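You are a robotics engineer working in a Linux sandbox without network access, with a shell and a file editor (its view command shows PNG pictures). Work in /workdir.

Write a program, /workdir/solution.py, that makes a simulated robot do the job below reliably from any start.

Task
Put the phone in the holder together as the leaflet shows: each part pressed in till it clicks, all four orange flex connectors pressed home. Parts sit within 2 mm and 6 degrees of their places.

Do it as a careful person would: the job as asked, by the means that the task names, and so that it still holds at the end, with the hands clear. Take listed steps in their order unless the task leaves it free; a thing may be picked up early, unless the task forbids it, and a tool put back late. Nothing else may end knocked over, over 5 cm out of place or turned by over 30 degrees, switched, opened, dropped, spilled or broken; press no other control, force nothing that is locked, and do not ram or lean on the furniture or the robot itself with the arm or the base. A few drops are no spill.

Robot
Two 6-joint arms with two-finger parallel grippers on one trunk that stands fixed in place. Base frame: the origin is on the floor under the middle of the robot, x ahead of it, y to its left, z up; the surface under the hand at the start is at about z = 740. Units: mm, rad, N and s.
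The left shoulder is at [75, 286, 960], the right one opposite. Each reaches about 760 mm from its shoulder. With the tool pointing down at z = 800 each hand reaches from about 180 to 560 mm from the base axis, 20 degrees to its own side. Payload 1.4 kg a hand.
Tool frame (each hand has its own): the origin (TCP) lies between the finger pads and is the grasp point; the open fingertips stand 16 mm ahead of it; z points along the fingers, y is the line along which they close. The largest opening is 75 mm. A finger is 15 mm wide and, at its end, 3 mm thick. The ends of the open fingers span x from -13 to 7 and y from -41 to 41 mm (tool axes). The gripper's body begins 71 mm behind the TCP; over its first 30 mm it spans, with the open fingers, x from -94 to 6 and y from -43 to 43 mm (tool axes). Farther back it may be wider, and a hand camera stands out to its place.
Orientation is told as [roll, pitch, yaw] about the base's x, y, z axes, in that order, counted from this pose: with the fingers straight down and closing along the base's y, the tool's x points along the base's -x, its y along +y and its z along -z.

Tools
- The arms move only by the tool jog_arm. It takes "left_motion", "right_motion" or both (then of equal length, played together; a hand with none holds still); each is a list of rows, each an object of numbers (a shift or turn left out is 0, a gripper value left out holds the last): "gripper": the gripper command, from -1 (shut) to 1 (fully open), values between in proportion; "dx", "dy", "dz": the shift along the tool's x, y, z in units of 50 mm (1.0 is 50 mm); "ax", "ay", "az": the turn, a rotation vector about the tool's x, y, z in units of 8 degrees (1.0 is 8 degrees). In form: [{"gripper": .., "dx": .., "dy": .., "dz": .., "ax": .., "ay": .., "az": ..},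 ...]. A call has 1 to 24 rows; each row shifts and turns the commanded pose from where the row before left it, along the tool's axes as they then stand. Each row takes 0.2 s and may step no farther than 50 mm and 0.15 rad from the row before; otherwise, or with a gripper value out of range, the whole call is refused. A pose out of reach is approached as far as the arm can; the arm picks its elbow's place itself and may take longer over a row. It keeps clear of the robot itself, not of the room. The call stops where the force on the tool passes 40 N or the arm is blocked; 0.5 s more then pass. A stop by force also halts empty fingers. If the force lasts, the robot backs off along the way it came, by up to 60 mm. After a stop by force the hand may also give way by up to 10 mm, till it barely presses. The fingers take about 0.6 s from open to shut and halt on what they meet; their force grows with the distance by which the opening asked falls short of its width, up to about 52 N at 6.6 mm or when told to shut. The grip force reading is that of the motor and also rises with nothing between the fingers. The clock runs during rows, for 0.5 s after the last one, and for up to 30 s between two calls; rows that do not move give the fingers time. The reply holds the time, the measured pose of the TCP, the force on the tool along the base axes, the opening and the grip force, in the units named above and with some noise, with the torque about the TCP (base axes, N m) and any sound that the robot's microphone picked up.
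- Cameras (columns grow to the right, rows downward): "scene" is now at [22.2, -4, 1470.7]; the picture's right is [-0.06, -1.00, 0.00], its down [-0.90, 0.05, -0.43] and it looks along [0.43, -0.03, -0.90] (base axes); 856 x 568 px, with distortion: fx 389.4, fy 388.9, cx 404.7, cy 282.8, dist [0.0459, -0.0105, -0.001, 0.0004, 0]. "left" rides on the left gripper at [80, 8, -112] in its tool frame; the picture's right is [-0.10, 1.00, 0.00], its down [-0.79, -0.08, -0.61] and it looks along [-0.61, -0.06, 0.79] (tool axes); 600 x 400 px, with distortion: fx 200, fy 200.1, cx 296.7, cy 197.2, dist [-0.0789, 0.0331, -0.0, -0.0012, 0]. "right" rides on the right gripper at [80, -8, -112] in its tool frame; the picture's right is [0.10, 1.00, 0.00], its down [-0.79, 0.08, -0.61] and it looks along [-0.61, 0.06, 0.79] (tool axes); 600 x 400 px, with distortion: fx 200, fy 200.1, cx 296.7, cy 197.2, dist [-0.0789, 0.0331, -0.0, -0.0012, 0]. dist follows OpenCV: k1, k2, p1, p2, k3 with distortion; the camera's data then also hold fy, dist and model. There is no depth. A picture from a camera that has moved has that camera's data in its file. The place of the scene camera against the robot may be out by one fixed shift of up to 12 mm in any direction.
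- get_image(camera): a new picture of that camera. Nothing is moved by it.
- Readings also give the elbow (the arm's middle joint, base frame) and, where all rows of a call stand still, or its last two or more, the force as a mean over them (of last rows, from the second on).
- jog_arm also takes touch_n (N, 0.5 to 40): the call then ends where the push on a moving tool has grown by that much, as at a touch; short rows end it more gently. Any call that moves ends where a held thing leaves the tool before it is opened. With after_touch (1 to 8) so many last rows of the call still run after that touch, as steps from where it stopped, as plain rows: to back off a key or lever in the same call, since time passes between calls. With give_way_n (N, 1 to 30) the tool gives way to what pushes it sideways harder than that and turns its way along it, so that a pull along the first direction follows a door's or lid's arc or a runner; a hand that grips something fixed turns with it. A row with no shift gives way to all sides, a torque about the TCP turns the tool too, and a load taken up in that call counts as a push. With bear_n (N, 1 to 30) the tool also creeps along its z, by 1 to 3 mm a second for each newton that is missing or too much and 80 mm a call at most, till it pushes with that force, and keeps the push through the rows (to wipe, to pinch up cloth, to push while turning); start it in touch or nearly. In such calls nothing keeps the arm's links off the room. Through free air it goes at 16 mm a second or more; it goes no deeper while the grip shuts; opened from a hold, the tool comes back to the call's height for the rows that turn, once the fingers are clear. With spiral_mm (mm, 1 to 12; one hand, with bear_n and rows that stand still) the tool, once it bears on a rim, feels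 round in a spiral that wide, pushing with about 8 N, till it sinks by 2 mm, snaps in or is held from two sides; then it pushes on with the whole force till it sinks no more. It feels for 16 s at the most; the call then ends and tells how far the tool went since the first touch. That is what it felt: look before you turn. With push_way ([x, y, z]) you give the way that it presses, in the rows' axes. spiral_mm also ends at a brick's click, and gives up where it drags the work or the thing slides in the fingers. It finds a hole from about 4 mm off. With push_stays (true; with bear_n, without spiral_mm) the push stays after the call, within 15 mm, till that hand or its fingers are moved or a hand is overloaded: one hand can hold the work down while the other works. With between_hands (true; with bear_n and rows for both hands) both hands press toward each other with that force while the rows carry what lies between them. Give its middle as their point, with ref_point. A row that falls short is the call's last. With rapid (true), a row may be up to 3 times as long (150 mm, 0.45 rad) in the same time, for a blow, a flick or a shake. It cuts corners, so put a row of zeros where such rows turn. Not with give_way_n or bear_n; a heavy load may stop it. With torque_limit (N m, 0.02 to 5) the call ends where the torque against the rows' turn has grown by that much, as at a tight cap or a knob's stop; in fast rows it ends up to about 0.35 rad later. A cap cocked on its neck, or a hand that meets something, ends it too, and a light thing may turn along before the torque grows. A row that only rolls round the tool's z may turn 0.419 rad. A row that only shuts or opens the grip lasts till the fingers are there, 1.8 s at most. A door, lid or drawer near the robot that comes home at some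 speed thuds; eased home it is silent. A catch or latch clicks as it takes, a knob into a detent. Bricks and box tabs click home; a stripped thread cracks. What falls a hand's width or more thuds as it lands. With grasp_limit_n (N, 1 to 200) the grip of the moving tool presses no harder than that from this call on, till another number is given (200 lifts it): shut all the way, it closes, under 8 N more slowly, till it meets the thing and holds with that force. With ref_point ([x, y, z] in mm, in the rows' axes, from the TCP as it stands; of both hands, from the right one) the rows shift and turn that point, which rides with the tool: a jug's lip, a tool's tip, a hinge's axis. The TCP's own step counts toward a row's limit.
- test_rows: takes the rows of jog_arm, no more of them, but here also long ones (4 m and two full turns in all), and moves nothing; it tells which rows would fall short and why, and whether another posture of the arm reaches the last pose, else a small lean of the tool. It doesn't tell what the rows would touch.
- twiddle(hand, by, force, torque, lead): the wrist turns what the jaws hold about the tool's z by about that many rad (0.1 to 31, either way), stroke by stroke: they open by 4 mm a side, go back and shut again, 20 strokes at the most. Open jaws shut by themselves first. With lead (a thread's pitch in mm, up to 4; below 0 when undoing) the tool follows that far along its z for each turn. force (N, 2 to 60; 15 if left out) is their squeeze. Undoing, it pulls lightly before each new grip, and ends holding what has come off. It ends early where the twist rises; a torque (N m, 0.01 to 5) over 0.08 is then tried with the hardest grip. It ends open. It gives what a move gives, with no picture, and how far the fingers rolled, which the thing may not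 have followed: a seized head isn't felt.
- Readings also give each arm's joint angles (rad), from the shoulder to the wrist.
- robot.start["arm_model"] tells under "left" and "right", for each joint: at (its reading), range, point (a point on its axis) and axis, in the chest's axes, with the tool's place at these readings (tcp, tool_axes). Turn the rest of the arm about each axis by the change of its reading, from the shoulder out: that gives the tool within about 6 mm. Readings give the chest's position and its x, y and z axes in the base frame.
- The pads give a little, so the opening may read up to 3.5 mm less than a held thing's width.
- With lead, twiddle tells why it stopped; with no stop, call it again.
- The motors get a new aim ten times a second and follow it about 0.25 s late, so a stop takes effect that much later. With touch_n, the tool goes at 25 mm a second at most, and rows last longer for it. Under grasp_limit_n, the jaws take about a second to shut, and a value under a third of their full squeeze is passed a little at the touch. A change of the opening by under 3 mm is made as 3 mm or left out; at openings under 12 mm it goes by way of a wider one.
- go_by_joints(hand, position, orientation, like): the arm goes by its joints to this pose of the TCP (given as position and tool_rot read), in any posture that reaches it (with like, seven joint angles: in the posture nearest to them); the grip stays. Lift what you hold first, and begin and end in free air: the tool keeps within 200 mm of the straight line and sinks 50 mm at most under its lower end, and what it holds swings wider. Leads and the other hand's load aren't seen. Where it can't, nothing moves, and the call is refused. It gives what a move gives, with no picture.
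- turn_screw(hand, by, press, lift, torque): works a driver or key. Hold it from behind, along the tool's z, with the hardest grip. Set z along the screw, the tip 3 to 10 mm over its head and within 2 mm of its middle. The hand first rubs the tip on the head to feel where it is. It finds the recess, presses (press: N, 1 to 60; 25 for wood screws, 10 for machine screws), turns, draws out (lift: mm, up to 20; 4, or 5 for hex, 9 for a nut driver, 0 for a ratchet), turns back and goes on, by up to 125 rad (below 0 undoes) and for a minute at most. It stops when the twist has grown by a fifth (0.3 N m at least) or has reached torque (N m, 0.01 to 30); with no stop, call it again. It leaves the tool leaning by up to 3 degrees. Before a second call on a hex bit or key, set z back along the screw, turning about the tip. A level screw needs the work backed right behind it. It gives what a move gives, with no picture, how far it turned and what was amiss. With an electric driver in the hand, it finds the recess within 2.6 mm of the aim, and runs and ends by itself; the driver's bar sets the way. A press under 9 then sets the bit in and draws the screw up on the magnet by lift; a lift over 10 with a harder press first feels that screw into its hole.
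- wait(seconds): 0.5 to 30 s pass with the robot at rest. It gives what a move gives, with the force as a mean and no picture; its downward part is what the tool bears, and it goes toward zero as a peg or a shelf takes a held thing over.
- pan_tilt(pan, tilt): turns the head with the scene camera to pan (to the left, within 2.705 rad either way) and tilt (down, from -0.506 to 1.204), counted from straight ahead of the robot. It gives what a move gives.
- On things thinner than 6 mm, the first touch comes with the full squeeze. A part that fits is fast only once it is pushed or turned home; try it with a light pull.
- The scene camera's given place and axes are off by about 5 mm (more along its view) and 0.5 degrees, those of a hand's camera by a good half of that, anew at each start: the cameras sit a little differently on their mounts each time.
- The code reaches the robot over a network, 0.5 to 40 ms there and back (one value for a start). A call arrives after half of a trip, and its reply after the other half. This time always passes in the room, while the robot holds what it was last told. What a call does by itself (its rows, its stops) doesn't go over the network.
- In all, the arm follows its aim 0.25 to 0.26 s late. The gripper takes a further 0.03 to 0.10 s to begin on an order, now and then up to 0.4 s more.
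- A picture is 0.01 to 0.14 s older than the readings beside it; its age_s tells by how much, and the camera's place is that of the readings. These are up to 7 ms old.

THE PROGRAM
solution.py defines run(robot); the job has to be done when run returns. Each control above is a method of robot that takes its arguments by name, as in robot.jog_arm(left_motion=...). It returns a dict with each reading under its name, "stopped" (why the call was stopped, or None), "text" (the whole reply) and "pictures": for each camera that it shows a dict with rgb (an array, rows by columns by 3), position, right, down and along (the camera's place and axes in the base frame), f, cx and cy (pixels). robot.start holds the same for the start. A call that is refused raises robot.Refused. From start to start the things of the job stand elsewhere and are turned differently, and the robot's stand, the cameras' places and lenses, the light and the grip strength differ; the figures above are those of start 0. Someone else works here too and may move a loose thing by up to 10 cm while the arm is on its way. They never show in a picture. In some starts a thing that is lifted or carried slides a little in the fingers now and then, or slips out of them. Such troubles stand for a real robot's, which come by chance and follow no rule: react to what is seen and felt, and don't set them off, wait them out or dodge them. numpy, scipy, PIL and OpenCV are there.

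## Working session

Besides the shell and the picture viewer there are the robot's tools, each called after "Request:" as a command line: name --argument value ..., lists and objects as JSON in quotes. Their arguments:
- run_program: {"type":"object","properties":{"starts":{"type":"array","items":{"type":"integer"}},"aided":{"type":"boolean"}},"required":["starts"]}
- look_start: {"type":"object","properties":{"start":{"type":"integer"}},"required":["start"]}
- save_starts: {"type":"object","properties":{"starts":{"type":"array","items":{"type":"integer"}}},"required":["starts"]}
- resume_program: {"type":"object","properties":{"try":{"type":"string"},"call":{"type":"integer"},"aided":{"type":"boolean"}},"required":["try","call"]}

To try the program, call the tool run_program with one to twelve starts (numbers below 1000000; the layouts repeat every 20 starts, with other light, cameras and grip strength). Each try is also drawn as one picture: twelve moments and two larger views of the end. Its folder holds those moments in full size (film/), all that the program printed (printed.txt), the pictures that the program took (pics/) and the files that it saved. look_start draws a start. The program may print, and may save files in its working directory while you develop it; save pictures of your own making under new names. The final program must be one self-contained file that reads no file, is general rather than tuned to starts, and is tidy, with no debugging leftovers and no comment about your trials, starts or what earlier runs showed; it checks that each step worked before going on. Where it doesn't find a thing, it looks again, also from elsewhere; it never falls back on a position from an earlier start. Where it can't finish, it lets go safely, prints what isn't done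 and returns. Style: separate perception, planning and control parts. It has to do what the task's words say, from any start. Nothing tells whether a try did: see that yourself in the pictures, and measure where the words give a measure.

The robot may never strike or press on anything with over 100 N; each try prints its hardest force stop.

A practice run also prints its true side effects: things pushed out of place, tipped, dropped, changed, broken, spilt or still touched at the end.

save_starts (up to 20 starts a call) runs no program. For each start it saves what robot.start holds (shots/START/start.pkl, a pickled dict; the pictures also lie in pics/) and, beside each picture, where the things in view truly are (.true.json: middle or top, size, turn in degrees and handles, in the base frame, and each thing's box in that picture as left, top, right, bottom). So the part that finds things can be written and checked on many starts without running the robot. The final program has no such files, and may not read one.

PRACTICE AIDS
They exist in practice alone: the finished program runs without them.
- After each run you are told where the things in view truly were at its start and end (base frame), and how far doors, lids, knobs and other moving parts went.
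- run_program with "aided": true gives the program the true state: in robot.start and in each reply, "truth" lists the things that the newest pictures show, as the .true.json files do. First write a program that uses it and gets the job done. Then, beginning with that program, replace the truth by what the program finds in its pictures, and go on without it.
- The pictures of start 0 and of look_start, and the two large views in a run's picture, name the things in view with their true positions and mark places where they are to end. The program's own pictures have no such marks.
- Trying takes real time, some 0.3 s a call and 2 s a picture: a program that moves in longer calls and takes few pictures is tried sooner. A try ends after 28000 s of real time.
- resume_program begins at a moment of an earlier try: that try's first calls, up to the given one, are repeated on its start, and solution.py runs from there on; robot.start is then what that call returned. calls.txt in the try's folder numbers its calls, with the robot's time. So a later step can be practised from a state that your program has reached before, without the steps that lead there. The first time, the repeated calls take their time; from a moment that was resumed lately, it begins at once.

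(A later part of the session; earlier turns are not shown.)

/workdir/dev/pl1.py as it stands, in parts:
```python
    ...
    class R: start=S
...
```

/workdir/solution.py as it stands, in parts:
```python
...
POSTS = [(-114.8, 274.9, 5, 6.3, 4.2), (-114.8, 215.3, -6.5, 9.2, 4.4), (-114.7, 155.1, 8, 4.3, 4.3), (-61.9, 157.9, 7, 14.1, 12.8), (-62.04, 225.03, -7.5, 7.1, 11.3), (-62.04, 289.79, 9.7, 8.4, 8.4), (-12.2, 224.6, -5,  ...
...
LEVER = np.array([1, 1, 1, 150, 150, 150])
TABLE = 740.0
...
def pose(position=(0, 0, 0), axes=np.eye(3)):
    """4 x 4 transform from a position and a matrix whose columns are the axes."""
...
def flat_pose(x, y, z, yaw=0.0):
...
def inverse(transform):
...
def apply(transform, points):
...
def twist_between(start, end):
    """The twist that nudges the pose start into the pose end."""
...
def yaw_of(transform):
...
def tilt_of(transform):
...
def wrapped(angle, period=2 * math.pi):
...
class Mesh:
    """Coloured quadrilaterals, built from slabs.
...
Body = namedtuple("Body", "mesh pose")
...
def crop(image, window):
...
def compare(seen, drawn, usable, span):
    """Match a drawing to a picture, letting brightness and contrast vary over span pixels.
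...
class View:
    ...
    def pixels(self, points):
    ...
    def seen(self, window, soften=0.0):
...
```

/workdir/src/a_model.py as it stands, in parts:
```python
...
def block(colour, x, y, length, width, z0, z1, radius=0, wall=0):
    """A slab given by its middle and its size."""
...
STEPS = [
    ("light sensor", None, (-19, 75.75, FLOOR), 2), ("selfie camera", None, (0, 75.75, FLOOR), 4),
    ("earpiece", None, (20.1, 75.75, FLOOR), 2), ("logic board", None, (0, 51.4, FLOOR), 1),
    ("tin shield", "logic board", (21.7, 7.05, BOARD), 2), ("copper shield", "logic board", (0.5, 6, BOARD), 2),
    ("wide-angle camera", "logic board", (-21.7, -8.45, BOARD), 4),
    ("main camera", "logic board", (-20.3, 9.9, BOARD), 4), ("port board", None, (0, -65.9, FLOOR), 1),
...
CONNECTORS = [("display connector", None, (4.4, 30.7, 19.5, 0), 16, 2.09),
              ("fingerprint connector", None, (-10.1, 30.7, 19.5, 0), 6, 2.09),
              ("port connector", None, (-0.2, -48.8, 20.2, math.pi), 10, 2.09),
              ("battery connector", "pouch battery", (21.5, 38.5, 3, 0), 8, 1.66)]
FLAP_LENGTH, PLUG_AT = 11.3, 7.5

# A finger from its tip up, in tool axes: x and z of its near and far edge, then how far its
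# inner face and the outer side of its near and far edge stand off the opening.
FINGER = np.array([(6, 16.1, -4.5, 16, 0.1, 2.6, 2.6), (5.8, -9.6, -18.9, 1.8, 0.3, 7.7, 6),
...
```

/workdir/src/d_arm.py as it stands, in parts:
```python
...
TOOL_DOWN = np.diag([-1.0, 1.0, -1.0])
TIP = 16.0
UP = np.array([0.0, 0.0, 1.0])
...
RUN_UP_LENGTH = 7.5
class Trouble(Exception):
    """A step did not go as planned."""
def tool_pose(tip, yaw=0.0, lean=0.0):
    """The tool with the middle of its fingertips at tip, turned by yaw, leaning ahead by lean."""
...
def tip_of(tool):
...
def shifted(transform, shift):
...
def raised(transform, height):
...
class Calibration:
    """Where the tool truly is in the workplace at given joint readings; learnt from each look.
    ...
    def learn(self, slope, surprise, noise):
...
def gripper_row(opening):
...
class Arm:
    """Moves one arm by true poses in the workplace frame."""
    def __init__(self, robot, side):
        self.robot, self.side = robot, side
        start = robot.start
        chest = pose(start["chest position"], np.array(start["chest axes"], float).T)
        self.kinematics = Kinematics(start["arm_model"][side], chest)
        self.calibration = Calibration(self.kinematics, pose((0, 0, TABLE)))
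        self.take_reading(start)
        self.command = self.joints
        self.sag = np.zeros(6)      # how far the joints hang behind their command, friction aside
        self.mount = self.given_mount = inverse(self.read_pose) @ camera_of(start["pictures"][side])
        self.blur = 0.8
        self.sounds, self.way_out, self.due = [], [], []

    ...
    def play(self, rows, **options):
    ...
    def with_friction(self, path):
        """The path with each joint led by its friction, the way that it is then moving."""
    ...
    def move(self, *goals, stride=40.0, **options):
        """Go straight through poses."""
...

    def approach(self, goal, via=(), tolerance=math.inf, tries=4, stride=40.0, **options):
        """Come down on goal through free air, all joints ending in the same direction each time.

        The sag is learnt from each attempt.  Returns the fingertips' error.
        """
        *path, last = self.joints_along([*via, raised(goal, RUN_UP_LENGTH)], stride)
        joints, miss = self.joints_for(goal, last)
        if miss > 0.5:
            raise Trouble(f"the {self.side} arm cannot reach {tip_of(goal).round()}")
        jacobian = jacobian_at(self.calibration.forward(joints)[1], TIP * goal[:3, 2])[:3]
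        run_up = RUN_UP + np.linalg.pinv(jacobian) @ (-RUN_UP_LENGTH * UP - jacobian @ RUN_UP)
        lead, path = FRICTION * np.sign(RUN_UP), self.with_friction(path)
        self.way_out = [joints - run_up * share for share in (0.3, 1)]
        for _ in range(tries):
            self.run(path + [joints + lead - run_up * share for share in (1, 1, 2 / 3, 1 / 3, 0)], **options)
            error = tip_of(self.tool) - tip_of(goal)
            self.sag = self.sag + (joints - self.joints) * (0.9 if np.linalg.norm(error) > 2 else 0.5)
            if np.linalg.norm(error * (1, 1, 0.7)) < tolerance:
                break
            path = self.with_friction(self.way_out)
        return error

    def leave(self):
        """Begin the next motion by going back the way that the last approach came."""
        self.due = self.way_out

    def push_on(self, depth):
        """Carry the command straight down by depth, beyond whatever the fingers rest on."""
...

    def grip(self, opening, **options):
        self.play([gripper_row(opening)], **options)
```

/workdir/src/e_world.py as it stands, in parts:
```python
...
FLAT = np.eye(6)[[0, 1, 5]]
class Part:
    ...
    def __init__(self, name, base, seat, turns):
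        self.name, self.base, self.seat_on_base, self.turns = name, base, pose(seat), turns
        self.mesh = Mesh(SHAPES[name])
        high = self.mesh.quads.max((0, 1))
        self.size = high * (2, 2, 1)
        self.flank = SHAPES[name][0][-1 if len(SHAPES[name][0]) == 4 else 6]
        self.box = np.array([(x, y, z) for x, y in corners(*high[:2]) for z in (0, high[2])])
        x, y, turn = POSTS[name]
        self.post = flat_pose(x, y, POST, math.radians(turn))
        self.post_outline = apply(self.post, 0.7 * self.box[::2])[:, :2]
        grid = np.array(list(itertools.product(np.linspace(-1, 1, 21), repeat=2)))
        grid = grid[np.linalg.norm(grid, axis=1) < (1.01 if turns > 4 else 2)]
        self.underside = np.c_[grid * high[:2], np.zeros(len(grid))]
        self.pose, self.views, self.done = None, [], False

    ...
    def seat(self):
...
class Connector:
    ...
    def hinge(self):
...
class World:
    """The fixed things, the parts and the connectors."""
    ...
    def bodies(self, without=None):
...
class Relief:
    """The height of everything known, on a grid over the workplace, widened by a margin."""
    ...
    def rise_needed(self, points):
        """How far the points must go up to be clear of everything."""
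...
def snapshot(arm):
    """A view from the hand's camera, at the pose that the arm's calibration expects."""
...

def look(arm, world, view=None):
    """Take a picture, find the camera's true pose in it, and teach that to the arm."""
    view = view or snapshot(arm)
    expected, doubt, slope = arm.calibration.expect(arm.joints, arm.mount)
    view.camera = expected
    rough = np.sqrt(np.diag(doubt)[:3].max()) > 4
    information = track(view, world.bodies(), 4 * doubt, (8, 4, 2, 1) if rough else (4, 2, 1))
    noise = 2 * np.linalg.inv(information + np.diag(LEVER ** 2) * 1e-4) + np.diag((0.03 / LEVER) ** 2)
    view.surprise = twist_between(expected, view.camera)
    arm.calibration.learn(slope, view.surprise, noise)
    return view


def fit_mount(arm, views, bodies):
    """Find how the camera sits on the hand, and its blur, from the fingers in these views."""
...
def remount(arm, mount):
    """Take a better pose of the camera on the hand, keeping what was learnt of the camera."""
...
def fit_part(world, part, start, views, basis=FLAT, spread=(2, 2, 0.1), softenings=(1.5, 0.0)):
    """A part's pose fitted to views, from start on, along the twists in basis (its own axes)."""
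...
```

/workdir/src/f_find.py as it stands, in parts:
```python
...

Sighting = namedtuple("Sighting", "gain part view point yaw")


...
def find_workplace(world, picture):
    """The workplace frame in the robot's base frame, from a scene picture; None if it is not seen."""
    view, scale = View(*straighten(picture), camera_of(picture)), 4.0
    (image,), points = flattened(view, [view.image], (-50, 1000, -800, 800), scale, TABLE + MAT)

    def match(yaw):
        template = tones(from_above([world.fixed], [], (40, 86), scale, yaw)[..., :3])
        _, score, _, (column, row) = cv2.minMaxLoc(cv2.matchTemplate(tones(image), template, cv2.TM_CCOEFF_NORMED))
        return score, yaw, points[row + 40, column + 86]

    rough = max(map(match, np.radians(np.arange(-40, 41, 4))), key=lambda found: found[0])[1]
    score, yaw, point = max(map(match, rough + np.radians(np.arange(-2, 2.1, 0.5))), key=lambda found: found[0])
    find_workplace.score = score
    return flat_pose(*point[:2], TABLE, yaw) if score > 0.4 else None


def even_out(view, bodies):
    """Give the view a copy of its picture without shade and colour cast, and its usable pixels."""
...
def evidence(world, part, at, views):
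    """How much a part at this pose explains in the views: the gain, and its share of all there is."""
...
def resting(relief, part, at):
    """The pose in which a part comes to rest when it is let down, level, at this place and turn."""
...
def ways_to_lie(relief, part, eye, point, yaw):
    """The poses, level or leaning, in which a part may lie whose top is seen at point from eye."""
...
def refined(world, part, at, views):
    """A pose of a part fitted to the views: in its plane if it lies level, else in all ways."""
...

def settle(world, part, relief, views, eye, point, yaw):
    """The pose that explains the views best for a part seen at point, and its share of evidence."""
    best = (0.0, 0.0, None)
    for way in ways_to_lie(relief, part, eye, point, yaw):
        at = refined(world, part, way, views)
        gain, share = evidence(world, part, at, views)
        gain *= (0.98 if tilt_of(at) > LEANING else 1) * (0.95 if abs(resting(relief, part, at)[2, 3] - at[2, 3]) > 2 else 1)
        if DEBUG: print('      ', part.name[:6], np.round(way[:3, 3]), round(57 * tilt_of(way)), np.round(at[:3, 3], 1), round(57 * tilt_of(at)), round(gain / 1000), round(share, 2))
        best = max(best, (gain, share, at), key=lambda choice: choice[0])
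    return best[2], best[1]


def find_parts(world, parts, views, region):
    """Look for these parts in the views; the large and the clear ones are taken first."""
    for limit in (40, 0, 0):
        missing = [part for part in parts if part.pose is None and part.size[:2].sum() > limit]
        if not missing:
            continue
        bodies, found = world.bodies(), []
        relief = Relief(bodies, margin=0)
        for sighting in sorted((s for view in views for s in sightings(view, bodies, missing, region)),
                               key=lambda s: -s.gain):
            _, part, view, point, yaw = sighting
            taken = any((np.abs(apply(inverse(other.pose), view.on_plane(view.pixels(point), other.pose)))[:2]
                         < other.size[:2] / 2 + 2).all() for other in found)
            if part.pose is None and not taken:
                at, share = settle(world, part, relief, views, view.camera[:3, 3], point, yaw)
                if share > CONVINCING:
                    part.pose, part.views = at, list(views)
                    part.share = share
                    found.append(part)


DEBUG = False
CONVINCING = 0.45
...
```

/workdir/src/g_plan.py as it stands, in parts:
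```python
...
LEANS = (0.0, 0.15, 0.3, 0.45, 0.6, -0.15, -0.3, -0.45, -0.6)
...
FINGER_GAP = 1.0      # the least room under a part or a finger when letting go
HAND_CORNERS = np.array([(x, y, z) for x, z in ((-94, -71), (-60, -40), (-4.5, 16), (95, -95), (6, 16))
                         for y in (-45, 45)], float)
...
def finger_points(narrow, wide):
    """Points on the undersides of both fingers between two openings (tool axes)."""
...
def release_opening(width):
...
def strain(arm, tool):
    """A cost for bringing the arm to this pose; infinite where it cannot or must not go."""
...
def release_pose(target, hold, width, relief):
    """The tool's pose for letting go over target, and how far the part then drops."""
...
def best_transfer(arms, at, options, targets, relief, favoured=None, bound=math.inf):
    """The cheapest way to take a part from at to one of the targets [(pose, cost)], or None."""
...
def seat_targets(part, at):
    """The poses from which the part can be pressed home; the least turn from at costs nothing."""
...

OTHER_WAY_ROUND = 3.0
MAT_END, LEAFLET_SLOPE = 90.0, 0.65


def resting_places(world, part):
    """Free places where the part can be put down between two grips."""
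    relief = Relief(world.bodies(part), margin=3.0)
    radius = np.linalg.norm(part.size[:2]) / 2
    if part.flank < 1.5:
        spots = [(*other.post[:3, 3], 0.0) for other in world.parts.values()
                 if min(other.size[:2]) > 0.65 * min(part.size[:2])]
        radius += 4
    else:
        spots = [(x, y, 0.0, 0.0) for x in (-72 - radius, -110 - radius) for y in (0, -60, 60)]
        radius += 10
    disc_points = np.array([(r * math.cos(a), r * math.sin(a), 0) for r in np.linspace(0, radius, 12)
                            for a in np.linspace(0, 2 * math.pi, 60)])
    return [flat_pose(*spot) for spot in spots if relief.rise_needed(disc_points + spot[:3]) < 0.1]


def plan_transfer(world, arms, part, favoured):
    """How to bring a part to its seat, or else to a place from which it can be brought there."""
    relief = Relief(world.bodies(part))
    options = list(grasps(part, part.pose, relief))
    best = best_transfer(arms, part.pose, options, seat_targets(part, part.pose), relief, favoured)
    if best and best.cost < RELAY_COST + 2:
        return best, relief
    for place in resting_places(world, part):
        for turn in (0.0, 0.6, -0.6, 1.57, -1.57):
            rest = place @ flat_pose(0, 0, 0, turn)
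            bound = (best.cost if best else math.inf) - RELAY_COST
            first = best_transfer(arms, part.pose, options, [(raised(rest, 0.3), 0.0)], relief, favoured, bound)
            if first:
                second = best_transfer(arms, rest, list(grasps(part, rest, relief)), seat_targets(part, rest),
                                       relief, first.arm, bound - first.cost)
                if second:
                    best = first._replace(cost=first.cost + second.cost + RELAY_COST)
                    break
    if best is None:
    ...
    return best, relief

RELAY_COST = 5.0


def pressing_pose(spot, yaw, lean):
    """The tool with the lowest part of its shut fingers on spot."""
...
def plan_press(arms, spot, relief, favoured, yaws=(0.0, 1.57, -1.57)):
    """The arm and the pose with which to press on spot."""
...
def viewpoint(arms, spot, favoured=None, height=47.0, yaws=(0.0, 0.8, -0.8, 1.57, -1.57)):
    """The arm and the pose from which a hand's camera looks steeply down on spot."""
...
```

```bash
cd /workdir && python - <<'E'
p='src/f_find.py'; s=open(p).read()
s=s.replace('''Sighting = namedtuple("Sighting", "gain part view point yaw")
''','''SHADE = 0.3             # how much it counts where a picture is only darker than its drawing
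CONVINCING = 0.45       # the share of a difference that a part must explain to be found there
PRESENT = 0.3           # the same for a part where it is expected
LEANING = 0.06          # a part tilted by more than this does not lie level
UNDERLAY = Body(Mesh([block("mat", 0, 0, 200, 200, -1, -1)]), pose())

Sighting = namedtuple("Sighting", "gain part view point yaw")
''')
s=s[:s.index("DEBUG = False")].rstrip()+'\n'
s=s.replace("    find_workplace.score = score\n","").replace("                    part.share = share\n","")
old=s[s.index("def settle("):s.index("def find_parts(")]
new='''def settle(world, part, relief, views, eye, point, yaw):
    """The pose that explains the views best for a part seen at point, and its share of evidence."""
    best = (0.0, None, 0.0)
    for way in ways_to_lie(relief, part, eye, point, yaw):
        at = refined(world, part, way, views)
        gain, share = evidence(world, part, at, views)
        unlikely = 0.02 * (tilt_of(at) > LEANING) + 0.05 * (abs(resting(relief, part, at)[2, 3] - at[2, 3]) > 2)
        best = max(best, (gain * (1 - unlikely), at, share), key=lambda choice: choice[0])
    return best[1:]


'''
s=s.replace(old,new)
s+='''

def confirm(world, part, view):
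    """Find a part anew in a close view, near where it is thought to be; else its place is unknown."""
    top, relief = apply(part.pose, (0, 0, part.flank)), Relief(world.bodies(part), margin=0)
    views = part.views[-3:] + [view]
    at = settle(world, part, relief, views, view.camera[:3, 3], top, yaw_of(part.pose))[0]
    at = fit_part(world, part, part.pose if at is None else at, [view], FLAT, (1.0, 1.0, 0.03), (0.0,))
    part.pose, part.views = (at, views) if evidence(world, part, at, [view])[1] > PRESENT else (None, [])


def keep_track(world, view, target):
    """Forget the loose parts that a view shows to be gone, and look in it for those not known."""
    loose = [part for part in world.parts.values() if not part.done]
    for part in loose:
        if part is not target and part.pose is not None and in_plain_sight(view, part):
            if evidence(world, part, part.pose, [view])[1] < 0:
                part.pose, part.views = None, []
    side = math.copysign(1, view.camera[1, 3])
    find_parts(world, [part for part in loose if part.pose is None and part.surveyed], [view], mat_region(side))


def in_plain_sight(view, part):
    columns, rows = np.int32(view.pixels(apply(part.pose, part.box))).T
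    inside = ((columns >= 0) & (columns < view.lens.size[0]) & (rows >= 0) & (rows < view.lens.size[1])).all()
    near = np.linalg.norm(part.pose[:3, 3] - view.camera[:3, 3]) < 240
    return inside and near and view.usable[rows, columns].all()


def mat_region(side):
    return (-185, 115, 108, 365) if side > 0 else (-185, 115, -365, -108)
'''
open(p,'w').write(s)

p='src/e_world.py'; s=open(p).read()
s=s.replace("self.pose, self.views, self.done = None, [], False","self.pose, self.views, self.last_seen = None, [], None\n        self.surveyed = self.done = False")
s=s.replace('''def look(arm, world, view=None):
    """Take a picture, find the camera's true pose in it, and teach that to the arm."""
    view = view or snapshot(arm)
''','''def locate_camera(arm, world, view, held=()):
    """Find the true pose of a view's camera, and teach it to the arm.

    held lists point sets, in tool axes, of what rides with the hand.
    """
    fingers = view.fingers
    view.fingers = fingers + [("finger", apply(inverse(arm.mount), points)) for points in held]
''')
s=s.replace('''    view.surprise = twist_between(expected, view.camera)
    arm.calibration.learn(slope, view.surprise, noise)
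    return view
''','''    view.fingers, view.surprise = fingers, twist_between(expected, view.camera)
    arm.calibration.learn(slope, view.surprise, noise)
''')
open(p,'w').write(s)

p='src/d_arm.py'; s=open(p).read()
old=s[s.index("        for _ in range(tries):\n            self.run(path + [joints + lead"):s.index("    def leave(self):")]
new='''        too_high = math.inf
        for attempt in range(tries):
            self.run(path + [joints + lead - run_up * share for share in (1, 1, 2 / 3, 1 / 3, 0)], **options)
            error = tip_of(self.tool) - tip_of(goal)
            if error[2] > max(2.0, 0.7 * too_high):
                self.sag = sag
                raise Trouble(f"the {self.side} hand rests on something")
            self.sag = self.sag + (joints - self.joints) * (0.9 if np.linalg.norm(error) > 2 else 0.5)
            if np.linalg.norm(error * (1, 1, 0.7)) < tolerance * (1 + 0.25 * max(0, attempt - 2)):
                break
            path, too_high = self.with_friction(self.way_out), error[2] if error[2] > 2 else math.inf
        return error

'''
s=s.replace(old,new).replace("        too_high = math.inf\n","        sag, too_high = self.sag, math.inf\n").replace("tolerance=math.inf, tries=4","tolerance=math.inf, tries=6")
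open(p,'w').write(s)

p='src/g_plan.py'; s=open(p).read()
s=s.replace('''OTHER_WAY_ROUND = 3.0
MAT_END, LEAFLET_SLOPE = 90.0, 0.65


''','').replace('''RELAY_COST = 5.0


''','').replace('''HAND_CORNERS =''','''OTHER_WAY_ROUND = 3.0   # the cost of seating a part in another turn than the nearest
RELAY_COST = 5.0        # the cost of putting a part down to grip it anew
MAT_END, LEAFLET_SLOPE = 90.0, 0.65     # the hand keeps off the leaflet, which stands behind the mats
HAND_CORNERS =''')
s=s.replace('''    best = best_transfer(arms, part.pose, options, seat_targets(part, part.pose), relief, favoured)
''','''    doubt = 2 * RELAY_COST * (tilt_of(part.pose) > 0.17)
    targets = [(target, cost + doubt) for target, cost in seat_targets(part, part.pose)]
    best = best_transfer(arms, part.pose, options, targets, relief, favoured)
''')
s+='''

def nearest_reachable(arm, spots, height):
    """The tool's pose over the first of these spots that the arm reaches with ease."""
    poses = [(tool_pose((*spot, height), lean=lean), 0.3 * k + 6 * lean)
             for k, spot in enumerate(spots) for lean in LEANS[:3]]
    return min(poses, key=lambda choice: choice[1] + strain(arm, choice[0]))[0]
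'''
open(p,'w').write(s)
E
cat > src/h_job.py <<'E'
# ---------------------------------------------------------------------------
# Control: the job
# ---------------------------------------------------------------------------

HOVER, CARRY = 14.0, 44.0       # the fingertips' height over what is looked at, and when crossing over
GRIP_FORCE = 15.0
PRESS_FORCES = (16.0, 24.0, 32.0)


class Job:
    def __init__(self, robot):
        self.robot, self.world = robot, World()
        self.arms = [Arm(robot, side) for side in ("left", "right")]
        self.active = None

    # -- getting about --------------------------------------------------------

    def park(self, arm):
        """Take a hand up and back to its own side."""
        rest = arm.calibration.to_workplace @ tool_pose((240, 340 * arm.sign, TABLE + 190))
        arm.move(raised(arm.tool, max(0.0, 80 - tip_of(arm.tool)[2])), rest, rest=0)

    def use(self, arm):
        if self.active and self.active is not arm:
            self.park(self.active)
        self.active = arm

    def go(self, arm, goal, **options):
        """Approach a pose from wherever the hand is, crossing over at carrying height."""
        self.use(arm)
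        here, via = arm.tool, []
        twist = twist_between(here, goal)
        if np.linalg.norm(twist[:2]) > 12 or np.linalg.norm(twist[3:]) > 0.25:
            start, end = (raised(p, max(0.0, CARRY - tip_of(p)[2])) for p in (here, raised(goal, RUN_UP_LENGTH)))
            turns = [yaw_of(p @ pose(axes=TOOL_DOWN)) for p in (start, end)]
            via = [start, start, end, end]
            if abs(turns[0] - turns[1]) > 2.5:
                via.insert(2, tool_pose((tip_of(start) + tip_of(end)) / 2, np.mean(turns)))
            if tip_of(start)[2] > CARRY + 40:
                via.insert(-2, raised(end, 40))
        return arm.approach(goal, via, **options)

    def look(self, arm, held=(), view=None):
        """Take a picture with a hand's camera and find where that camera is."""
        view = view or snapshot(arm)
        locate_camera(arm, self.world, view, held)
        even_out(view, self.world.bodies())
        return view

    def look_at(self, spot):
        arm, tool = viewpoint(self.arms, np.asarray(spot, float), self.active)
        self.go(arm, tool, opening=75)
        return self.look(arm)

    # -- getting to know the place and the hands ---------------------------------

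    def get_bearings(self):
        for arm in self.arms:
            self.park(arm)
        for pan, tilt in ((None, None), (0.0, 1.1), (0.4, 1.0), (-0.4, 1.0), (0.0, 0.85)):
            if pan is not None:
                self.robot.pan_tilt(pan=pan, tilt=tilt)
            workplace = find_workplace(self.world, self.robot.get_image(camera="scene")["pictures"]["scene"])
            if workplace is not None:
                break
        else:
            raise Trouble("the holder and the mats are not to be seen")
        for arm in self.arms:
            arm.calibration = Calibration(arm.kinematics, workplace)
        for arm in self.arms[::-1]:
            self.calibrate(arm)

    def calibrate(self, arm):
        """Find a hand's camera on the hand, the hand in the workplace, and its fingertips' height."""
        self.use(arm)
        arm.move(nearest_reachable(arm, [(-70 - 20 * k, (60 + 25 * k) * arm.sign) for k in range(5)], 120),
                 rest=2, opening=75)
        view = snapshot(arm)
        fit_mount(arm, [view], [])
        self.look(arm, view=view)
        bare = [(-100, 85 * arm.sign), (-125, 95 * arm.sign)]
        arm.approach(nearest_reachable(arm, [(-135, 75 * arm.sign)], 55))
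        views = [self.look(arm)]
        arm.grip(16)
        arm.play([{}])
        views.append(self.look(arm))
        fit_mount(arm, views, self.world.bodies())
        arm.grip(0, grasp_limit_n=GRIP_FORCE)
        touch = nearest_reachable(arm, bare, 0)
        arm.approach(raised(touch, 20))
        self.look(arm)
        arm.approach(raised(touch, 3))
        arm.push_on(8)
        self.look(arm)
        height = apply(arm.tool, [(6, 0, TIP), (-4.5, 0, TIP)])[:, 2].min()
        sight = (0, 0, TIP) - arm.mount[:3, 3]
        remount(arm, shifted(arm.mount, -sight * height / sight[2]))
        arm.leave()
        return height

    # -- finding parts ---------------------------------------------------------------

    def search(self, part):
        """Look for a part: where it was lost, on its own mat, round the holder, on the other mat."""
        side = math.copysign(1, part.post[1, 3])
        rounds = [([(x, 225 * side) for x in (-80, -20, 40)], mat_region(side)),
                  ([(-110, 0), (-15, 45), (-15, -45), (45, 0)], (-185, 115, -125, 125)),
                  ([(x, -225 * side) for x in (-80, -20, 40)], mat_region(-side)),
                  ([(x, y * side) for x in (-130, 30) for y in (160, 300)], mat_region(side))]
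        if part.last_seen is not None:
            x, y = part.last_seen
            rounds.insert(0, ([(x, y), (x - 35, y + 25), (x - 35, y - 25)], (x - 70, x + 70, y - 70, y + 70)))
        for spots, region in rounds:
            views = [self.look_at(spot) for spot in spots]
            wanted = [other for other in self.world.parts.values() if not other.done
                      and (other is part or region == mat_region(math.copysign(1, other.post[1, 3])))]
            for other in wanted:
                if other.pose is not None and evidence(self.world, other, other.pose, views)[1] < 0:
                    other.pose = None
                other.surveyed = True
            find_parts(self.world, wanted, views, region)
            if part.pose is not None:
                part.last_seen = None
                return
        raise Trouble(f"the {part.name} is not to be found")

    # -- moving parts ------------------------------------------------------------------

    def transfer(self, part):
        """Take a part to its seat, or to a place from which it can be gripped better."""
        for _ in range(4):
            plan, relief = plan_transfer(self.world, self.arms, part, self.active)
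            arm, grasp, planned = plan.arm, plan.grasp, part.pose
            self.go(arm, raised(planned @ inverse(grasp.hold), HOVER), opening=max(grasp.opening, 26))
            view = self.look(arm)
            confirm(self.world, part, view)
            keep_track(self.world, view, part)
            if part.pose is None:
                return
            relief = Relief(self.world.bodies(part))
            fingers = apply(part.pose @ inverse(grasp.hold), finger_points(grasp.width, grasp.opening))
            if (np.linalg.norm(twist_between(planned, part.pose) * (1, 1, 1, 20, 20, 20)) < 4
                    and relief.rise_needed(fingers) < 0.7):
                break
        start, hold = part.pose, self.pick_up(arm, part, grasp)
        try:
            self.put_down(arm, part, hold, grasp.width, plan.target, relief)
        except Trouble:
            if arm.holds(grasp.width):
                self.put_down(arm, part, hold, grasp.width, start, relief)
            part.last_seen = tip_of(arm.tool)[:2]
            raise

    def pick_up(self, arm, part, grasp):
        """Grip a part; returns its pose in the tool frame."""
        start, part.pose, part.views = part.pose, None, []
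        part.last_seen = start[:2, 3]
        error = arm.approach(raised(start @ inverse(grasp.hold), 1.5), tolerance=1.3, tries=4, opening=grasp.opening)
        arm.push_on(max(0.5, 1.9 + error[2]))
        hold = pose((inverse(arm.tool) @ start)[:3, 3] * (1, 0, 1), grasp.hold[:3, :3])
        arm.grip(0, grasp_limit_n=GRIP_FORCE)
        arm.leave()
        if not arm.holds(grasp.width):
            arm.grip(grasp.opening)
            raise Trouble(f"the fingers missed the {part.name}")
        return hold

    def put_down(self, arm, part, hold, width, target, relief):
        """Carry the held part to target, let it go, and see where it has come to lie."""
        release = release_pose(target, hold, width, relief)[0]
        self.go(arm, raised(release, 6), stride=30)
        self.look(arm, held=[apply(hold, part.box * 1.05)])
        arm.sounds.clear()
        arm.approach(release, tolerance=0.6)
        if not arm.holds(width):
            raise Trouble(f"the {part.name} slipped out")
        let_go = arm.tool @ hold
        arm.grip(release_opening(width))
        arm.leave()
        arm.approach(raised(release, HOVER))
        if width < 26:
            arm.grip(30)
        self.observe(arm, part, pose((*let_go[:2, 3], target[2, 3]), target[:3, :3]))

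    def observe(self, arm, part, expected):
        """See where a part lies that the hand has just left; its place is unknown if it is not there."""
        part.pose = expected
        view = self.look(arm)
        at = fit_part(self.world, part, expected, [view])
        present = evidence(self.world, part, at, [view])[1] > PRESENT
        part.pose, part.views = (at, [view]) if present else (None, [])
        part.last_seen = None if present else expected[:2, 3]

    # -- pressing ------------------------------------------------------------------------

    def press(self, arm, limit):
        """Press straight down with growing force, till something snaps or up to limit."""
        arm.sounds.clear()
        depth = 0.0
        while arm.force[2] < limit - 2 and depth < 24 and not arm.sounds:
            step = float(np.clip((min(limit, max(arm.force[2], 7) + 9) - arm.force[2]) / 3, 1.5, 5))
            arm.push_on(step)
            depth += step
        arm.leave()
        return bool(arm.sounds)

    def press_home(self, part):
        top = apply(part.pose, (0, 0, part.size[2] if part.flank > 1.5 else part.flank + 1.2))
        arm, tool = plan_press(self.arms, top, Relief(self.world.bodies(part)), self.active)
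        self.use(arm)
        arm.grip(0)
        if np.linalg.norm(twist_between(arm.tool, tool) * (1, 1, 0, 100, 100, 100)) > 35:
            self.go(arm, raised(tool, HOVER))
            self.look(arm)
        self.go(arm, raised(tool, 2), tolerance=1.2, tries=3)
        part.done = self.press(arm, 32)
        if part.done:
            part.pose = flat_pose(*part.pose[:2, 3], part.seat[2, 3], yaw_of(part.pose))
        else:
            arm.approach(raised(tool, HOVER))
            arm.grip(40)
            self.observe(arm, part, part.pose)

    def fit_in(self, part):
        """Bring a part to its seat and press it home, starting over from wherever it gets to."""
        failure = None
        for _ in range(12):
            try:
                if part.pose is None:
                    self.search(part)
                elif ready_to_press(part):
                    self.press_home(part)
                else:
                    self.transfer(part)
            except Trouble as trouble:
                failure = trouble
                self.back_off()
            if part.done:
                return
        raise failure or Trouble(f"the {part.name} does not click home")

    def back_off(self):
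        """Let go of whatever is held and lift the hand."""
        arm = self.active
        if arm.opening > 1:
            arm.grip(arm.opening + 4)
        arm.move(raised(arm.tool, max(3.0, CARRY - tip_of(arm.tool)[2])), stride=10)

    def plug_in(self, flap):
        """Sweep an open connector down from behind with the shut fingers, and press it home."""
        for _ in range(4):
            along, relief = flap.hinge[:3, 1], Relief([self.world.fixed])
            arm, tool = plan_press(self.arms, apply(flap.hinge, (0, PLUG_AT, 0)), relief, self.active, (0.0,))
            behind = shifted(tool, 5 * UP - along * (PLUG_AT + 12))
            try:
                self.use(arm)
                arm.grip(0)
                self.go(arm, raised(behind, HOVER))
                self.look(arm)
                arm.approach(behind, tolerance=1.2, tries=3)
                arm.move(shifted(tool, 5 * UP + along * 4.5), stride=6)
                arm.approach(raised(tool, 3), tolerance=1.0, tries=3)
                self.press(arm, 28)
                arm.approach(raised(tool, HOVER))
                arm.grip(40)
                flap.angle = flap_angle(self.world, flap, self.look(arm))
            except Trouble:
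                self.back_off()
            flap.done = flap.angle < 0.2
            if flap.done:
                return
        raise Trouble(f"the {flap.name} does not stay down")

    def assemble(self):
        self.get_bearings()
        for name in ORDER:
            if name in self.world.parts:
                self.fit_in(self.world.parts[name])
            else:
                self.plug_in(self.world.connectors[name])


def run(robot):
    job = Job(robot)
    try:
        job.assemble()
    except (Trouble, robot.Refused) as trouble:
        things = {**job.world.parts, **job.world.connectors}
        print(f"Stopped: {trouble}. Not done: {', '.join(name for name in ORDER if not things[name].done)}.")
    if job.active:
        job.back_off()
        job.park(job.active)
E
python - <<'E'
p='/workdir/src/d_arm.py'; s=open(p).read()
s=s.replace("self.robot, self.side = robot, side\n","self.robot, self.side, self.sign = robot, side, 1 if side == \"left\" else -1\n")
s=s.replace('''    def grip(self, opening, **options):
        self.play([gripper_row(opening)], **options)
''','''    def grip(self, opening, **options):
        self.play([gripper_row(opening)], **options)

    def holds(self, width):
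        return abs(self.opening - width) < 2.5
''')
open(p,'w').write(s)
p='/workdir/src/a_model.py'; s=open(p).read()
s=s.replace('''FLAP_LENGTH, PLUG_AT = 11.3, 7.5
''','''FLAP_LENGTH, PLUG_AT = 11.3, 7.5

ORDER = [name for name, *_ in STEPS[:13] + CONNECTORS[:3] + STEPS[13:14] + CONNECTORS[3:] + STEPS[14:]]
''')
open(p,'w').write(s)
p='/workdir/src/f_find.py'; s=open(p).read()
s+='''

def flap_angle(world, flap, view):
    """How far a connector stands open in a view."""
    sweep = [(x, y, z) for x in (-flap.width / 2, flap.width / 2) for y in (-7, FLAP_LENGTH) for z in (0, FLAP_LENGTH)]
    window = view.window(apply(flap.hinge, sweep), 4)

    def misfit(angle):
        flap.angle = angle
        drawn = view.drawn(window, world.bodies())[0]
        return (compare(view.seen(window), drawn, crop(view.valid, window), 6)[0] ** 2).sum()
    return min(np.arange(0, 2.3, 0.15), key=misfit)
'''
open(p,'w').write(s)
p='/workdir/src/g_plan.py'; s=open(p).read()
s=s.replace('''def resting_places(''','''def off_seat(part):
    """How far a part lies off its seat: in mm, and as a turn."""
    off = inverse(part.seat) @ part.pose
    return np.linalg.norm(off[:2, 3]), abs(wrapped(yaw_of(off), 2 * math.pi / part.turns)) * (part.turns <= 4)


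def ready_to_press(part):
    distance, turn = off_seat(part)
    return distance < 1.8 and turn < 0.17


def resting_places(''')
open(p,'w').write(s)
E
cat > dev/x2.py <<'E'
import pickle, time
LOG=[]; PICS=[]; EV=[]
LAYOUTS=[(376,0),(526,100),(376,100),(476,-50),(426,100),(376,150),(426,50),(376,-50),(476,0),(476,100),(476,50)]
def f1(a,n=1):
    if isinstance(a,(np.ndarray,float,np.floating)): return str(np.round(np.asarray(a,float),n).tolist()).replace(', ',' ').replace('.0 ',' ').replace('-0 ','0 ').replace('.0]',']')
    return str(a)
class Spy:
    def __init__(s,r):
        s.r=r; s.start=r.start; s.Refused=r.Refused; s.truth={t['name']:t for t in r.start.get('truth',[])}; s.clock=0; s.fresh=set(); s.origin=(0,0); s.out=open('notes.txt','w')
    def __getattr__(s,n):
        def call(**kw):
            out=getattr(s.r,n)(**kw)
            if n=='get_image':
                s.pic=out['pictures'][kw['camera']]; s.fresh={t['name'] for t in out.get('truth') or []}
                for t in out.get('truth') or []: s.truth[t['name']]=t
                if kw['camera']=='scene' and s.truth: s.origin=max(LAYOUTS,key=lambda o:sum(np.hypot(t['centre'][0]-o[0]-p[0],t['centre'][1]-o[1]-p[1])<4 for t in s.truth.values() for p in POSTS.values()))
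            s.clock=out.get('clock',s.clock)
            LOG.append((n,kw,{k:v for k,v in out.items() if k not in('pictures','text')}))
            if n!='get_image':
                extra=[l for l in out['text'].split('\n') if not l.startswith(('clock','left_','right_','chest','head','truth','left joints','right joints','heard','stops so far'))]
                if extra: note('>>',' | '.join(extra)[:200],loud=True)
                if out.get('heard') and 'snap' not in str(out['heard']): note('HEARD',out['heard'],loud=True)
            return out
        return call
def note(tag,*a,loud=False):
    line=' '.join([f'{SPY.clock:.0f} c{len(LOG)} p{len(PICS)-1}',tag,*map(f1,a)]); SPY.out.write(line+'\n'); SPY.out.flush()
    if loud: print(line[:160])
def tr(name,at=None):
    if name not in SPY.fresh: return 'T?'
    t=SPY.truth[name]; c=np.array(t['centre'],float)-(*SPY.origin,740)
    if at is None: return f"T {c[0]:.0f} {c[1]:.0f} {c[2]:.0f} y{t.get('yaw',-90)+90} t{t.get('tilt')} {t.get('now','')}"
    p=JOB.world.parts[name]; e=c-apply(at,(0,0,p.size[2]/2))
    return f"T{f1(e)} y{57.3*wrapped(math.radians(t['yaw']+90)-yaw_of(at),2*math.pi/p.turns)*(p.turns<5):.0f} t{t['tilt']}/{57.3*tilt_of(at):.0f}"
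def wrap(owner,name):
    def deco(f):
        old=getattr(owner,name) if owner else globals()[name]
        new=lambda *a,**k: f(old,*a,**k)
        setattr(owner,name,new) if owner else globals().__setitem__(name,new)
    return deco
@wrap(Job,'look')
def _(old,job,arm,held=(),view=None):
    v=old(job,arm,held,view); W=job.world
    PICS.append(dict(call=len(LOG),side=arm.side,pic=SPY.pic,camera=v.camera,mount=arm.mount,opening=v.opening,blur=arm.blur,joints=arm.joints,surprise=v.surprise,parts={n:p.pose for n,p in W.parts.items()},flaps={n:c.angle for n,c in W.connectors.items()},truth={n:SPY.truth[n] for n in SPY.fresh},tag=TAG[:],hold=HOLD[0] if len(held) else None))
    if len(held): note('held',v.surprise*LEVER,tr(TAG[1],arm.tool@HOLD[0]))
    elif np.abs(v.surprise*LEVER).max()>4 and TAG[0]!='cal': note('surprise',v.surprise*LEVER)
    return v
TAG=['cal','']; HOLD=[None]
@wrap(Job,'calibrate')
def _(old,job,arm):
    h=old(job,arm); note('touch',arm.side,h,arm.force,twist_between(arm.given_mount,arm.mount)*LEVER,arm.blur)
@wrap(Job,'search')
def _(old,job,part):
    TAG[:]='search',part.name; was={n for n,p in job.world.parts.items() if p.pose is not None}; again=part.surveyed
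    old(job,part); note('search',part.name,[n[:5] for n,p in job.world.parts.items() if p.pose is not None and n not in was],part.pose[:3,3],tr(part.name,part.pose),loud=again)
@wrap(None,'confirm')
def _(old,world,part,view):
    before=part.pose; old(world,part,view)
    if part.pose is None: note('GONE',part.name,tr(part.name,before),loud=True)
    else: note('hover',part.name[:8],part.pose[:3,3],twist_between(before,part.pose)[[0,1,2,5]]*(1,1,1,57),f'{evidence(world,part,part.pose,[view])[1]:.2f}',tr(part.name,part.pose))
@wrap(Job,'transfer')
def _(old,job,part):
    TAG[:]='hover',part.name; old(job,part)
@wrap(Job,'pick_up')
def _(old,job,arm,part,grasp):
    n=len(LOG); h=HOLD[0]=old(job,arm,part,grasp); R=grasp.hold
    note('grip',arm.side[0],(h-R)[:3,3],arm.opening,grasp.width,'lean',float(np.arcsin(R[0,2])),'yaw',57*yaw_of(arm.tool@pose(axes=TOOL_DOWN)),'n',len(LOG)-n); TAG[0]='held'; return h
@wrap(Job,'observe')
def _(old,job,arm,part,expected):
    TAG[0]='put'; old(job,arm,part,expected); ref=part.seat if np.linalg.norm((expected-part.seat)[:2,3])<10 else expected
    d=lambda at:np.r_[(at-ref)[:2,3],57.3*wrapped(yaw_of(at)-yaw_of(ref),2*math.pi/part.turns)]
    PICS[-1]['expected']=expected
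    if part.pose is None: note('NOT THERE',part.name,d(expected),tr(part.name,ref),loud=True)
    else: note('put',part.name[:8],d(expected),d(part.pose),f'{evidence(job.world,part,part.pose,part.views)[1]:.2f}',tr(part.name,ref),loud=ref is not expected and not ready_to_press(part))
@wrap(Job,'press')
def _(old,job,arm,limit):
    n=len(LOG); z=tip_of(arm.tool); r=old(job,arm,limit); note('press',TAG[1][:8],r,arm.force,z,tip_of(arm.tool)-z,'n',len(LOG)-n,loud=not r and limit>30); return r
@wrap(Job,'plug_in')
def _(old,job,flap):
    TAG[:]='flap',flap.name; old(job,flap)
@wrap(None,'flap_angle')
def _(old,world,flap,view):
    a=old(world,flap,view); note('flap',flap.name[:8],float(a),tr(flap.name),loud=a>0.1); return a
@wrap(Job,'back_off')
def _(old,job):
    import sys
    if sys.exc_info()[1]: note('TROUBLE',sys.exc_info()[1],loud=True)
    old(job)
_init=Job.__init__
def init(job,robot):
    global JOB; JOB=job; _init(job,robot)
Job.__init__=init
_run=run
def run(robot):
    global SPY; SPY=Spy(robot); t=time.time()
    try:
        _run(SPY)
        SPY.get_image(camera='scene'); W=JOB.world; bad=[]
        for n,p in W.parts.items():
            if n in SPY.fresh and p.done: note('final',n[:8],tr(n,p.seat))
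        print('done',sum(p.done for p in W.parts.values()),sum(c.done for c in W.connectors.values()),'clock',round(SPY.clock),'calls',len(LOG),'pics',len(PICS),'real',round(time.time()-t),'cpu',round(time.process_time()))
    finally:
        LOG.append(('origin',{},{'origin':SPY.origin})); pickle.dump((LOG,PICS),open('log.pkl','wb'))
E
./mk.sh dev/x2.py && python -m pyflakes solution.py 2>/dev/null | head; cat dev/pl1.py | head -30
```

```text
from lib import *
L=[(376,0),(526,100),(376,0),(376,100),(476,-50),(426,100),(376,150),(426,50),(376,100),(376,-50),(476,0),(476,100),(376,100),(476,50),(426,100),(476,50),(476,0),(426,50),(476,-50),(476,0)]
def truth_all(k):
    T={}
    for f in glob.glob(f'/workdir/shots/{k}/pics/*.true.json'):
        for t in json.load(open(f))['things']: T[t['name']]=t
    return T
if __name__=='__main__':
  for k in map(int,sys.argv[1:]):
    S=pickle.load(open(f'/workdir/shots/{k}/start.pkl','rb'))
    class R: start=S
    A=[Arm(R,s) for s in('left','right')]; W=World(); T=truth_all(k)
    for a in A: a.calibration=Calibration(a.kinematics,pose((*L[k],740)))
        if n in T and not T[n]['tilt']:
            t=T[n]; z=t['foot_top_z'][0]-740+('cover' in n); p.pose=flat_pose(t['centre'][0]-L[k][0],t['centre'][1]-L[k][1],z,math.radians(t['yaw']+90))
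    fav=A[0]; print('== layout',k,L[k])
        if n=='pouch battery':
            for c in list(W.connectors.values())[:3]: c.angle=0
        if n=='speaker cover': W.connectors['battery connector'].angle=0
        while p.pose is not None:
            t0=time.time()
            try: m,rel=plan_transfer(W,A,p,fav)
            except Trouble as e: print(e); break
            fav=m.arm; g=inverse(m.grasp.hold); r,drop=release_pose(m.target,m.grasp.hold,m.grasp.width,rel)
            print(f'{n:18}',m.arm.side[0],'from',rnd(p.pose[:3,3],0),'to',rnd(m.target[:3,3],0),rnd(math.degrees(yaw_of(m.target)),0),'yaw',rnd(math.degrees(yaw_of(r@pose(axes=TOOL_DOWN))),0),'lean',rnd(-math.asin(g[2,0]),2),'tip',rnd(tip_of(g)),'open',m.grasp.opening,'drop',rnd(drop),'cost',rnd(m.cost),'t',rnd(time.time()-t0))
            p.pose=raised(m.target,-0.3)
            if np.linalg.norm(m.target[:2,3]-p.seat[:2,3])<1: break
        p.pose=p.seat
```

Request:
run_program --starts '[100,111]' --aided true

```text
start 100: the program ran to its end; ended at 637 s after 418 calls; force stops 1, the hardest at 42 N; side effects: none; picture: runs/016_start100/film.png
truly, at the start (base frame, mm): earpiece middle [257.0, 204.0, 745.0], turned -101.0 degrees; light sensor middle [261.0, 275.0, 752.0], turned -85.0 degrees; logic board middle [421.0, 174.0, 751.0], turned -96.0 degrees; copper shield middle [356.0, 181.0, 744.0], turned -82.0 degrees; tin shield middle [291.0, 254.0, 744.0], turned -88.0 degrees; main camera middle [327.0, 268.0, 745.0], turned -74.0 degrees; wide-angle camera middle [364.0, 225.0, 752.0], turned -95.0 degrees; port board middle [264.0, -165.0, 752.0], turned -79.0 degrees; brass shield middle [316.0, -283.0, 744.0], turned -73.0 degrees; vibration motor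 middle [264.0, -287.0, 752.0], turned -90.0 degrees; loudspeaker middle [355.0, -206.0, 745.0], turned -116.0 degrees; earphone jack middle [279.0, -236.0, 745.0], turned -69.0 degrees; pouch battery middle [418.0, -183.0, 752.0], turned -87.0 degrees; camera cover middle [423.0, 274.0, 750.0], turned -91.0 degrees; speaker cover middle [418.0, -287.0, 750.0], turned -94.0 degrees; phone frame middle [376.0, 0.0, 757.0], turned -90.0 degrees
truly, at the end (base frame, mm): selfie camera middle [376.0, 76.0, 759.0], turned -90.0 degrees; earpiece middle [396.0, 76.0, 759.0], turned -91.0 degrees; light sensor middle [357.0, 76.0, 759.0], turned -90.0 degrees; logic board middle [376.0, 52.0, 758.0], turned -90.0 degrees; copper shield middle [376.0, 58.0, 760.0], turned -89.0 degrees; tin shield middle [397.0, 59.0, 760.0], turned -89.0 degrees; main camera middle [355.0, 62.0, 760.0], turned -89.0 degrees; wide-angle camera middle [354.0, 43.0, 760.0], turned -88.0 degrees; port board middle [376.0, -65.0, 759.0], turned -92.0 degrees; brass shield middle [376.0, -65.0, 760.0], turned -91.0 degrees; vibration motor middle [403.0, -58.0, 759.0], turned -102.0 degrees; loudspeaker middle [351.0, -64.0, 759.0], turned -90.0 degrees; pouch battery middle [418.0, -183.0, 752.0], turned -87.0 degrees; camera cover middle [423.0, 274.0, 750.0], turned -91.0 degrees; speaker cover middle [418.0, -287.0, 750.0], turned -94.0 degrees; round cell middle [258.0, -530.0, 752.0], turned -90.0 degrees
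truly, parts that move: display connector turns from 0 (shut) to 125 (open) degrees: 120 at the start, 120 to 120 on the way, 120 at the end; fingerprint connector turns from 0 (shut) to 125 (open) degrees: 120 at the start, 120 to 120 on the way, 120 at the end
173 c115 p24 press logic bo False [-2.6 -1.9 28.8] [-0.6 51.9 22.1] [-2 4.4 -9.3] n 9
384 c247 p46 press brass sh False [3.1 -1.4 30.2] [0.9 -65 23.8] [-4.8 -2.6 -10.2] n 10
387 c250 p47 put brass sh [-0.2 0.6 -9.1] [-0.3 0.6 -10.6] 0.92 T[-0.8 0.3 1.9] y-10 t0/0
461 c293 p54 >> stopped in row 1 (right hand): the force on the tool passed its limit at 42 N (the readings are from after the stop); the commanded pose is now 
461 c293 p54 TROUBLE the right arm stopped: stopped in row 1 (right hand): the force on the tool passed its limit at 42 N (the readings are from after the stop)
474 c301 p57 search earphone jack ['earph'] [-96.7 -235.7 3] T[-0.3 -0.3 0] y-0 t0/0
559 c358 p65 flap display  0.4 T?
582 c376 p67 flap display  0.4 T?
607 c395 p69 flap display  0.4 T?
632 c414 p71 flap display  0.4 T?
Stopped: the display connector does not stay down. Not done: display connector, fingerprint connector, port connector, pouch battery, battery connector, speaker cover, camera cover.
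done 13 0 clock 637 calls 418 pics 72 real 842 cpu 36

start 111: the program ran to its end; ended at 760 s after 457 calls; force stops 0; side effects: none; picture: runs/016_start111/film.png
truly, at the start (base frame, mm): earpiece middle [417.0, 380.0, 748.0], turned -122.0 degrees; logic board middle [521.0, 270.0, 751.0], turned -94.0 degrees; copper shield middle [416.0, 260.0, 751.0], turned -61.0 degrees; tin shield middle [438.0, 298.0, 744.0], turned -82.0 degrees; main camera middle [460.0, 388.0, 745.0], turned -58.0 degrees; wide-angle camera middle [464.0, 325.0, 752.0], turned -95.0 degrees; port board middle [365.0, -56.0, 752.0], turned -83.0 degrees; brass shield middle [430.0, -174.0, 744.0], turned -73.0 degrees; vibration motor middle [364.0, -187.0, 752.0], turned -90.0 degrees; loudspeaker middle [433.0, -79.0, 745.0], turned -104.0 degrees; earphone jack middle [428.0, -124.0, 745.0], turned -80.0 degrees; pouch battery middle [515.0, -88.0, 752.0], turned -88.0 degrees; camera cover middle [528.0, 380.0, 750.0], turned -87.0 degrees; speaker cover middle [518.0, -187.0, 750.0], turned -94.0 degrees; round cell middle [358.0, -430.0, 752.0], turned -90.0 degrees; round cell middle [407.0, -430.0, 752.0], turned 90.0 degrees
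truly, at the end (base frame, mm): earpiece middle [496.0, 176.0, 759.0], turned -91.0 degrees; logic board middle [476.0, 152.0, 758.0], turned -90.0 degrees; copper shield middle [477.0, 158.0, 760.0], turned -90.0 degrees; tin shield middle [498.0, 159.0, 760.0], turned -90.0 degrees; main camera middle [456.0, 162.0, 760.0], turned -90.0 degrees; wide-angle camera middle [454.0, 143.0, 760.0], turned -89.0 degrees; port board middle [476.0, 35.0, 759.0], turned -90.0 degrees; brass shield middle [476.0, 35.0, 760.0], turned -90.0 degrees; vibration motor middle [504.0, 42.0, 760.0], turned 147.0 degrees; loudspeaker middle [433.0, -79.0, 745.0], turned -104.0 degrees; earphone jack middle [428.0, -124.0, 745.0], turned -80.0 degrees; pouch battery middle [515.0, -88.0, 752.0], turned -88.0 degrees; camera cover middle [528.0, 380.0, 750.0], turned -87.0 degrees; speaker cover middle [518.0, -187.0, 750.0], turned -94.0 degrees; round cell middle [358.0, -430.0, 752.0], turned -90.0 degrees; round cell middle [407.0, -430.0, 752.0], turned 90.0 degrees
truly, parts that move: display connector turns from 0 (shut) to 125 (open) degrees: 120 at the start, 120 to 120 on the way, 120 at the end; port connector turns from 0 (shut) to 125 (open) degrees: 120 at the start, 120 to 125 on the way, 125 at the end; pouch battery connector turns from 0 (shut) to 125 (open) degrees: 95 at the start, 95 to 95 on the way, 95 at the end
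136 c85 p19 TROUBLE the fingers missed the earpiece
149 c93 p22 search earpiece ['earpi'] [-59.6 281.3 3] T[-0.4 -0.3 0.5] y-0 t0/0
548 c302 p59 TROUBLE the right arm cannot reach [-44. -59.  44.]
572 c319 p62 TROUBLE the right arm cannot reach [-43. -58.  44.]
595 c336 p65 TROUBLE the right arm cannot reach [-44. -59.  44.]
644 c367 p68 press vibratio False [-9.3 -5.4 25.3] [32.2 -59.3 25.4] [2.1 -1.7 -7.6] n 8
662 c381 p69 press vibratio False [-5.9 -1.5 27] [33.2 -58.8 26.3] [0.8 -3.1 -8.7] n 8
678 c394 p70 press vibratio False [-4.5 -1.5 27.1] [33.2 -58.6 25.9] [0.3 -3.1 -8.3] n 8
698 c409 p71 press vibratio False [-9.2 -4.6 26.2] [33.1 -57.7 27.4] [1.2 -2.6 -9.9] n 8
716 c423 p72 press vibratio False [-9.1 -5.6 27.2] [33.9 -57.9 26.8] [0.8 -2.3 -9.7] n 8
731 c435 p73 press vibratio False [-6.5 -2.2 22.1] [33.2 -58.2 27.1] [1.3 -1.7 -9.1] n 7
751 c450 p74 press vibratio False [-5.4 -2 28.2] [33.2 -58.7 25.6] [1.8 -2.4 -8] n 8
Stopped: the right arm cannot reach [-44. -59.  44.]. Not done: vibration motor, earphone jack, loudspeaker, display connector, fingerprint connector, port connector, pouch battery, battery connector, speaker cover, camera cover.
done 10 0 clock 760 calls 457 pics 76 real 967 cpu 73
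```

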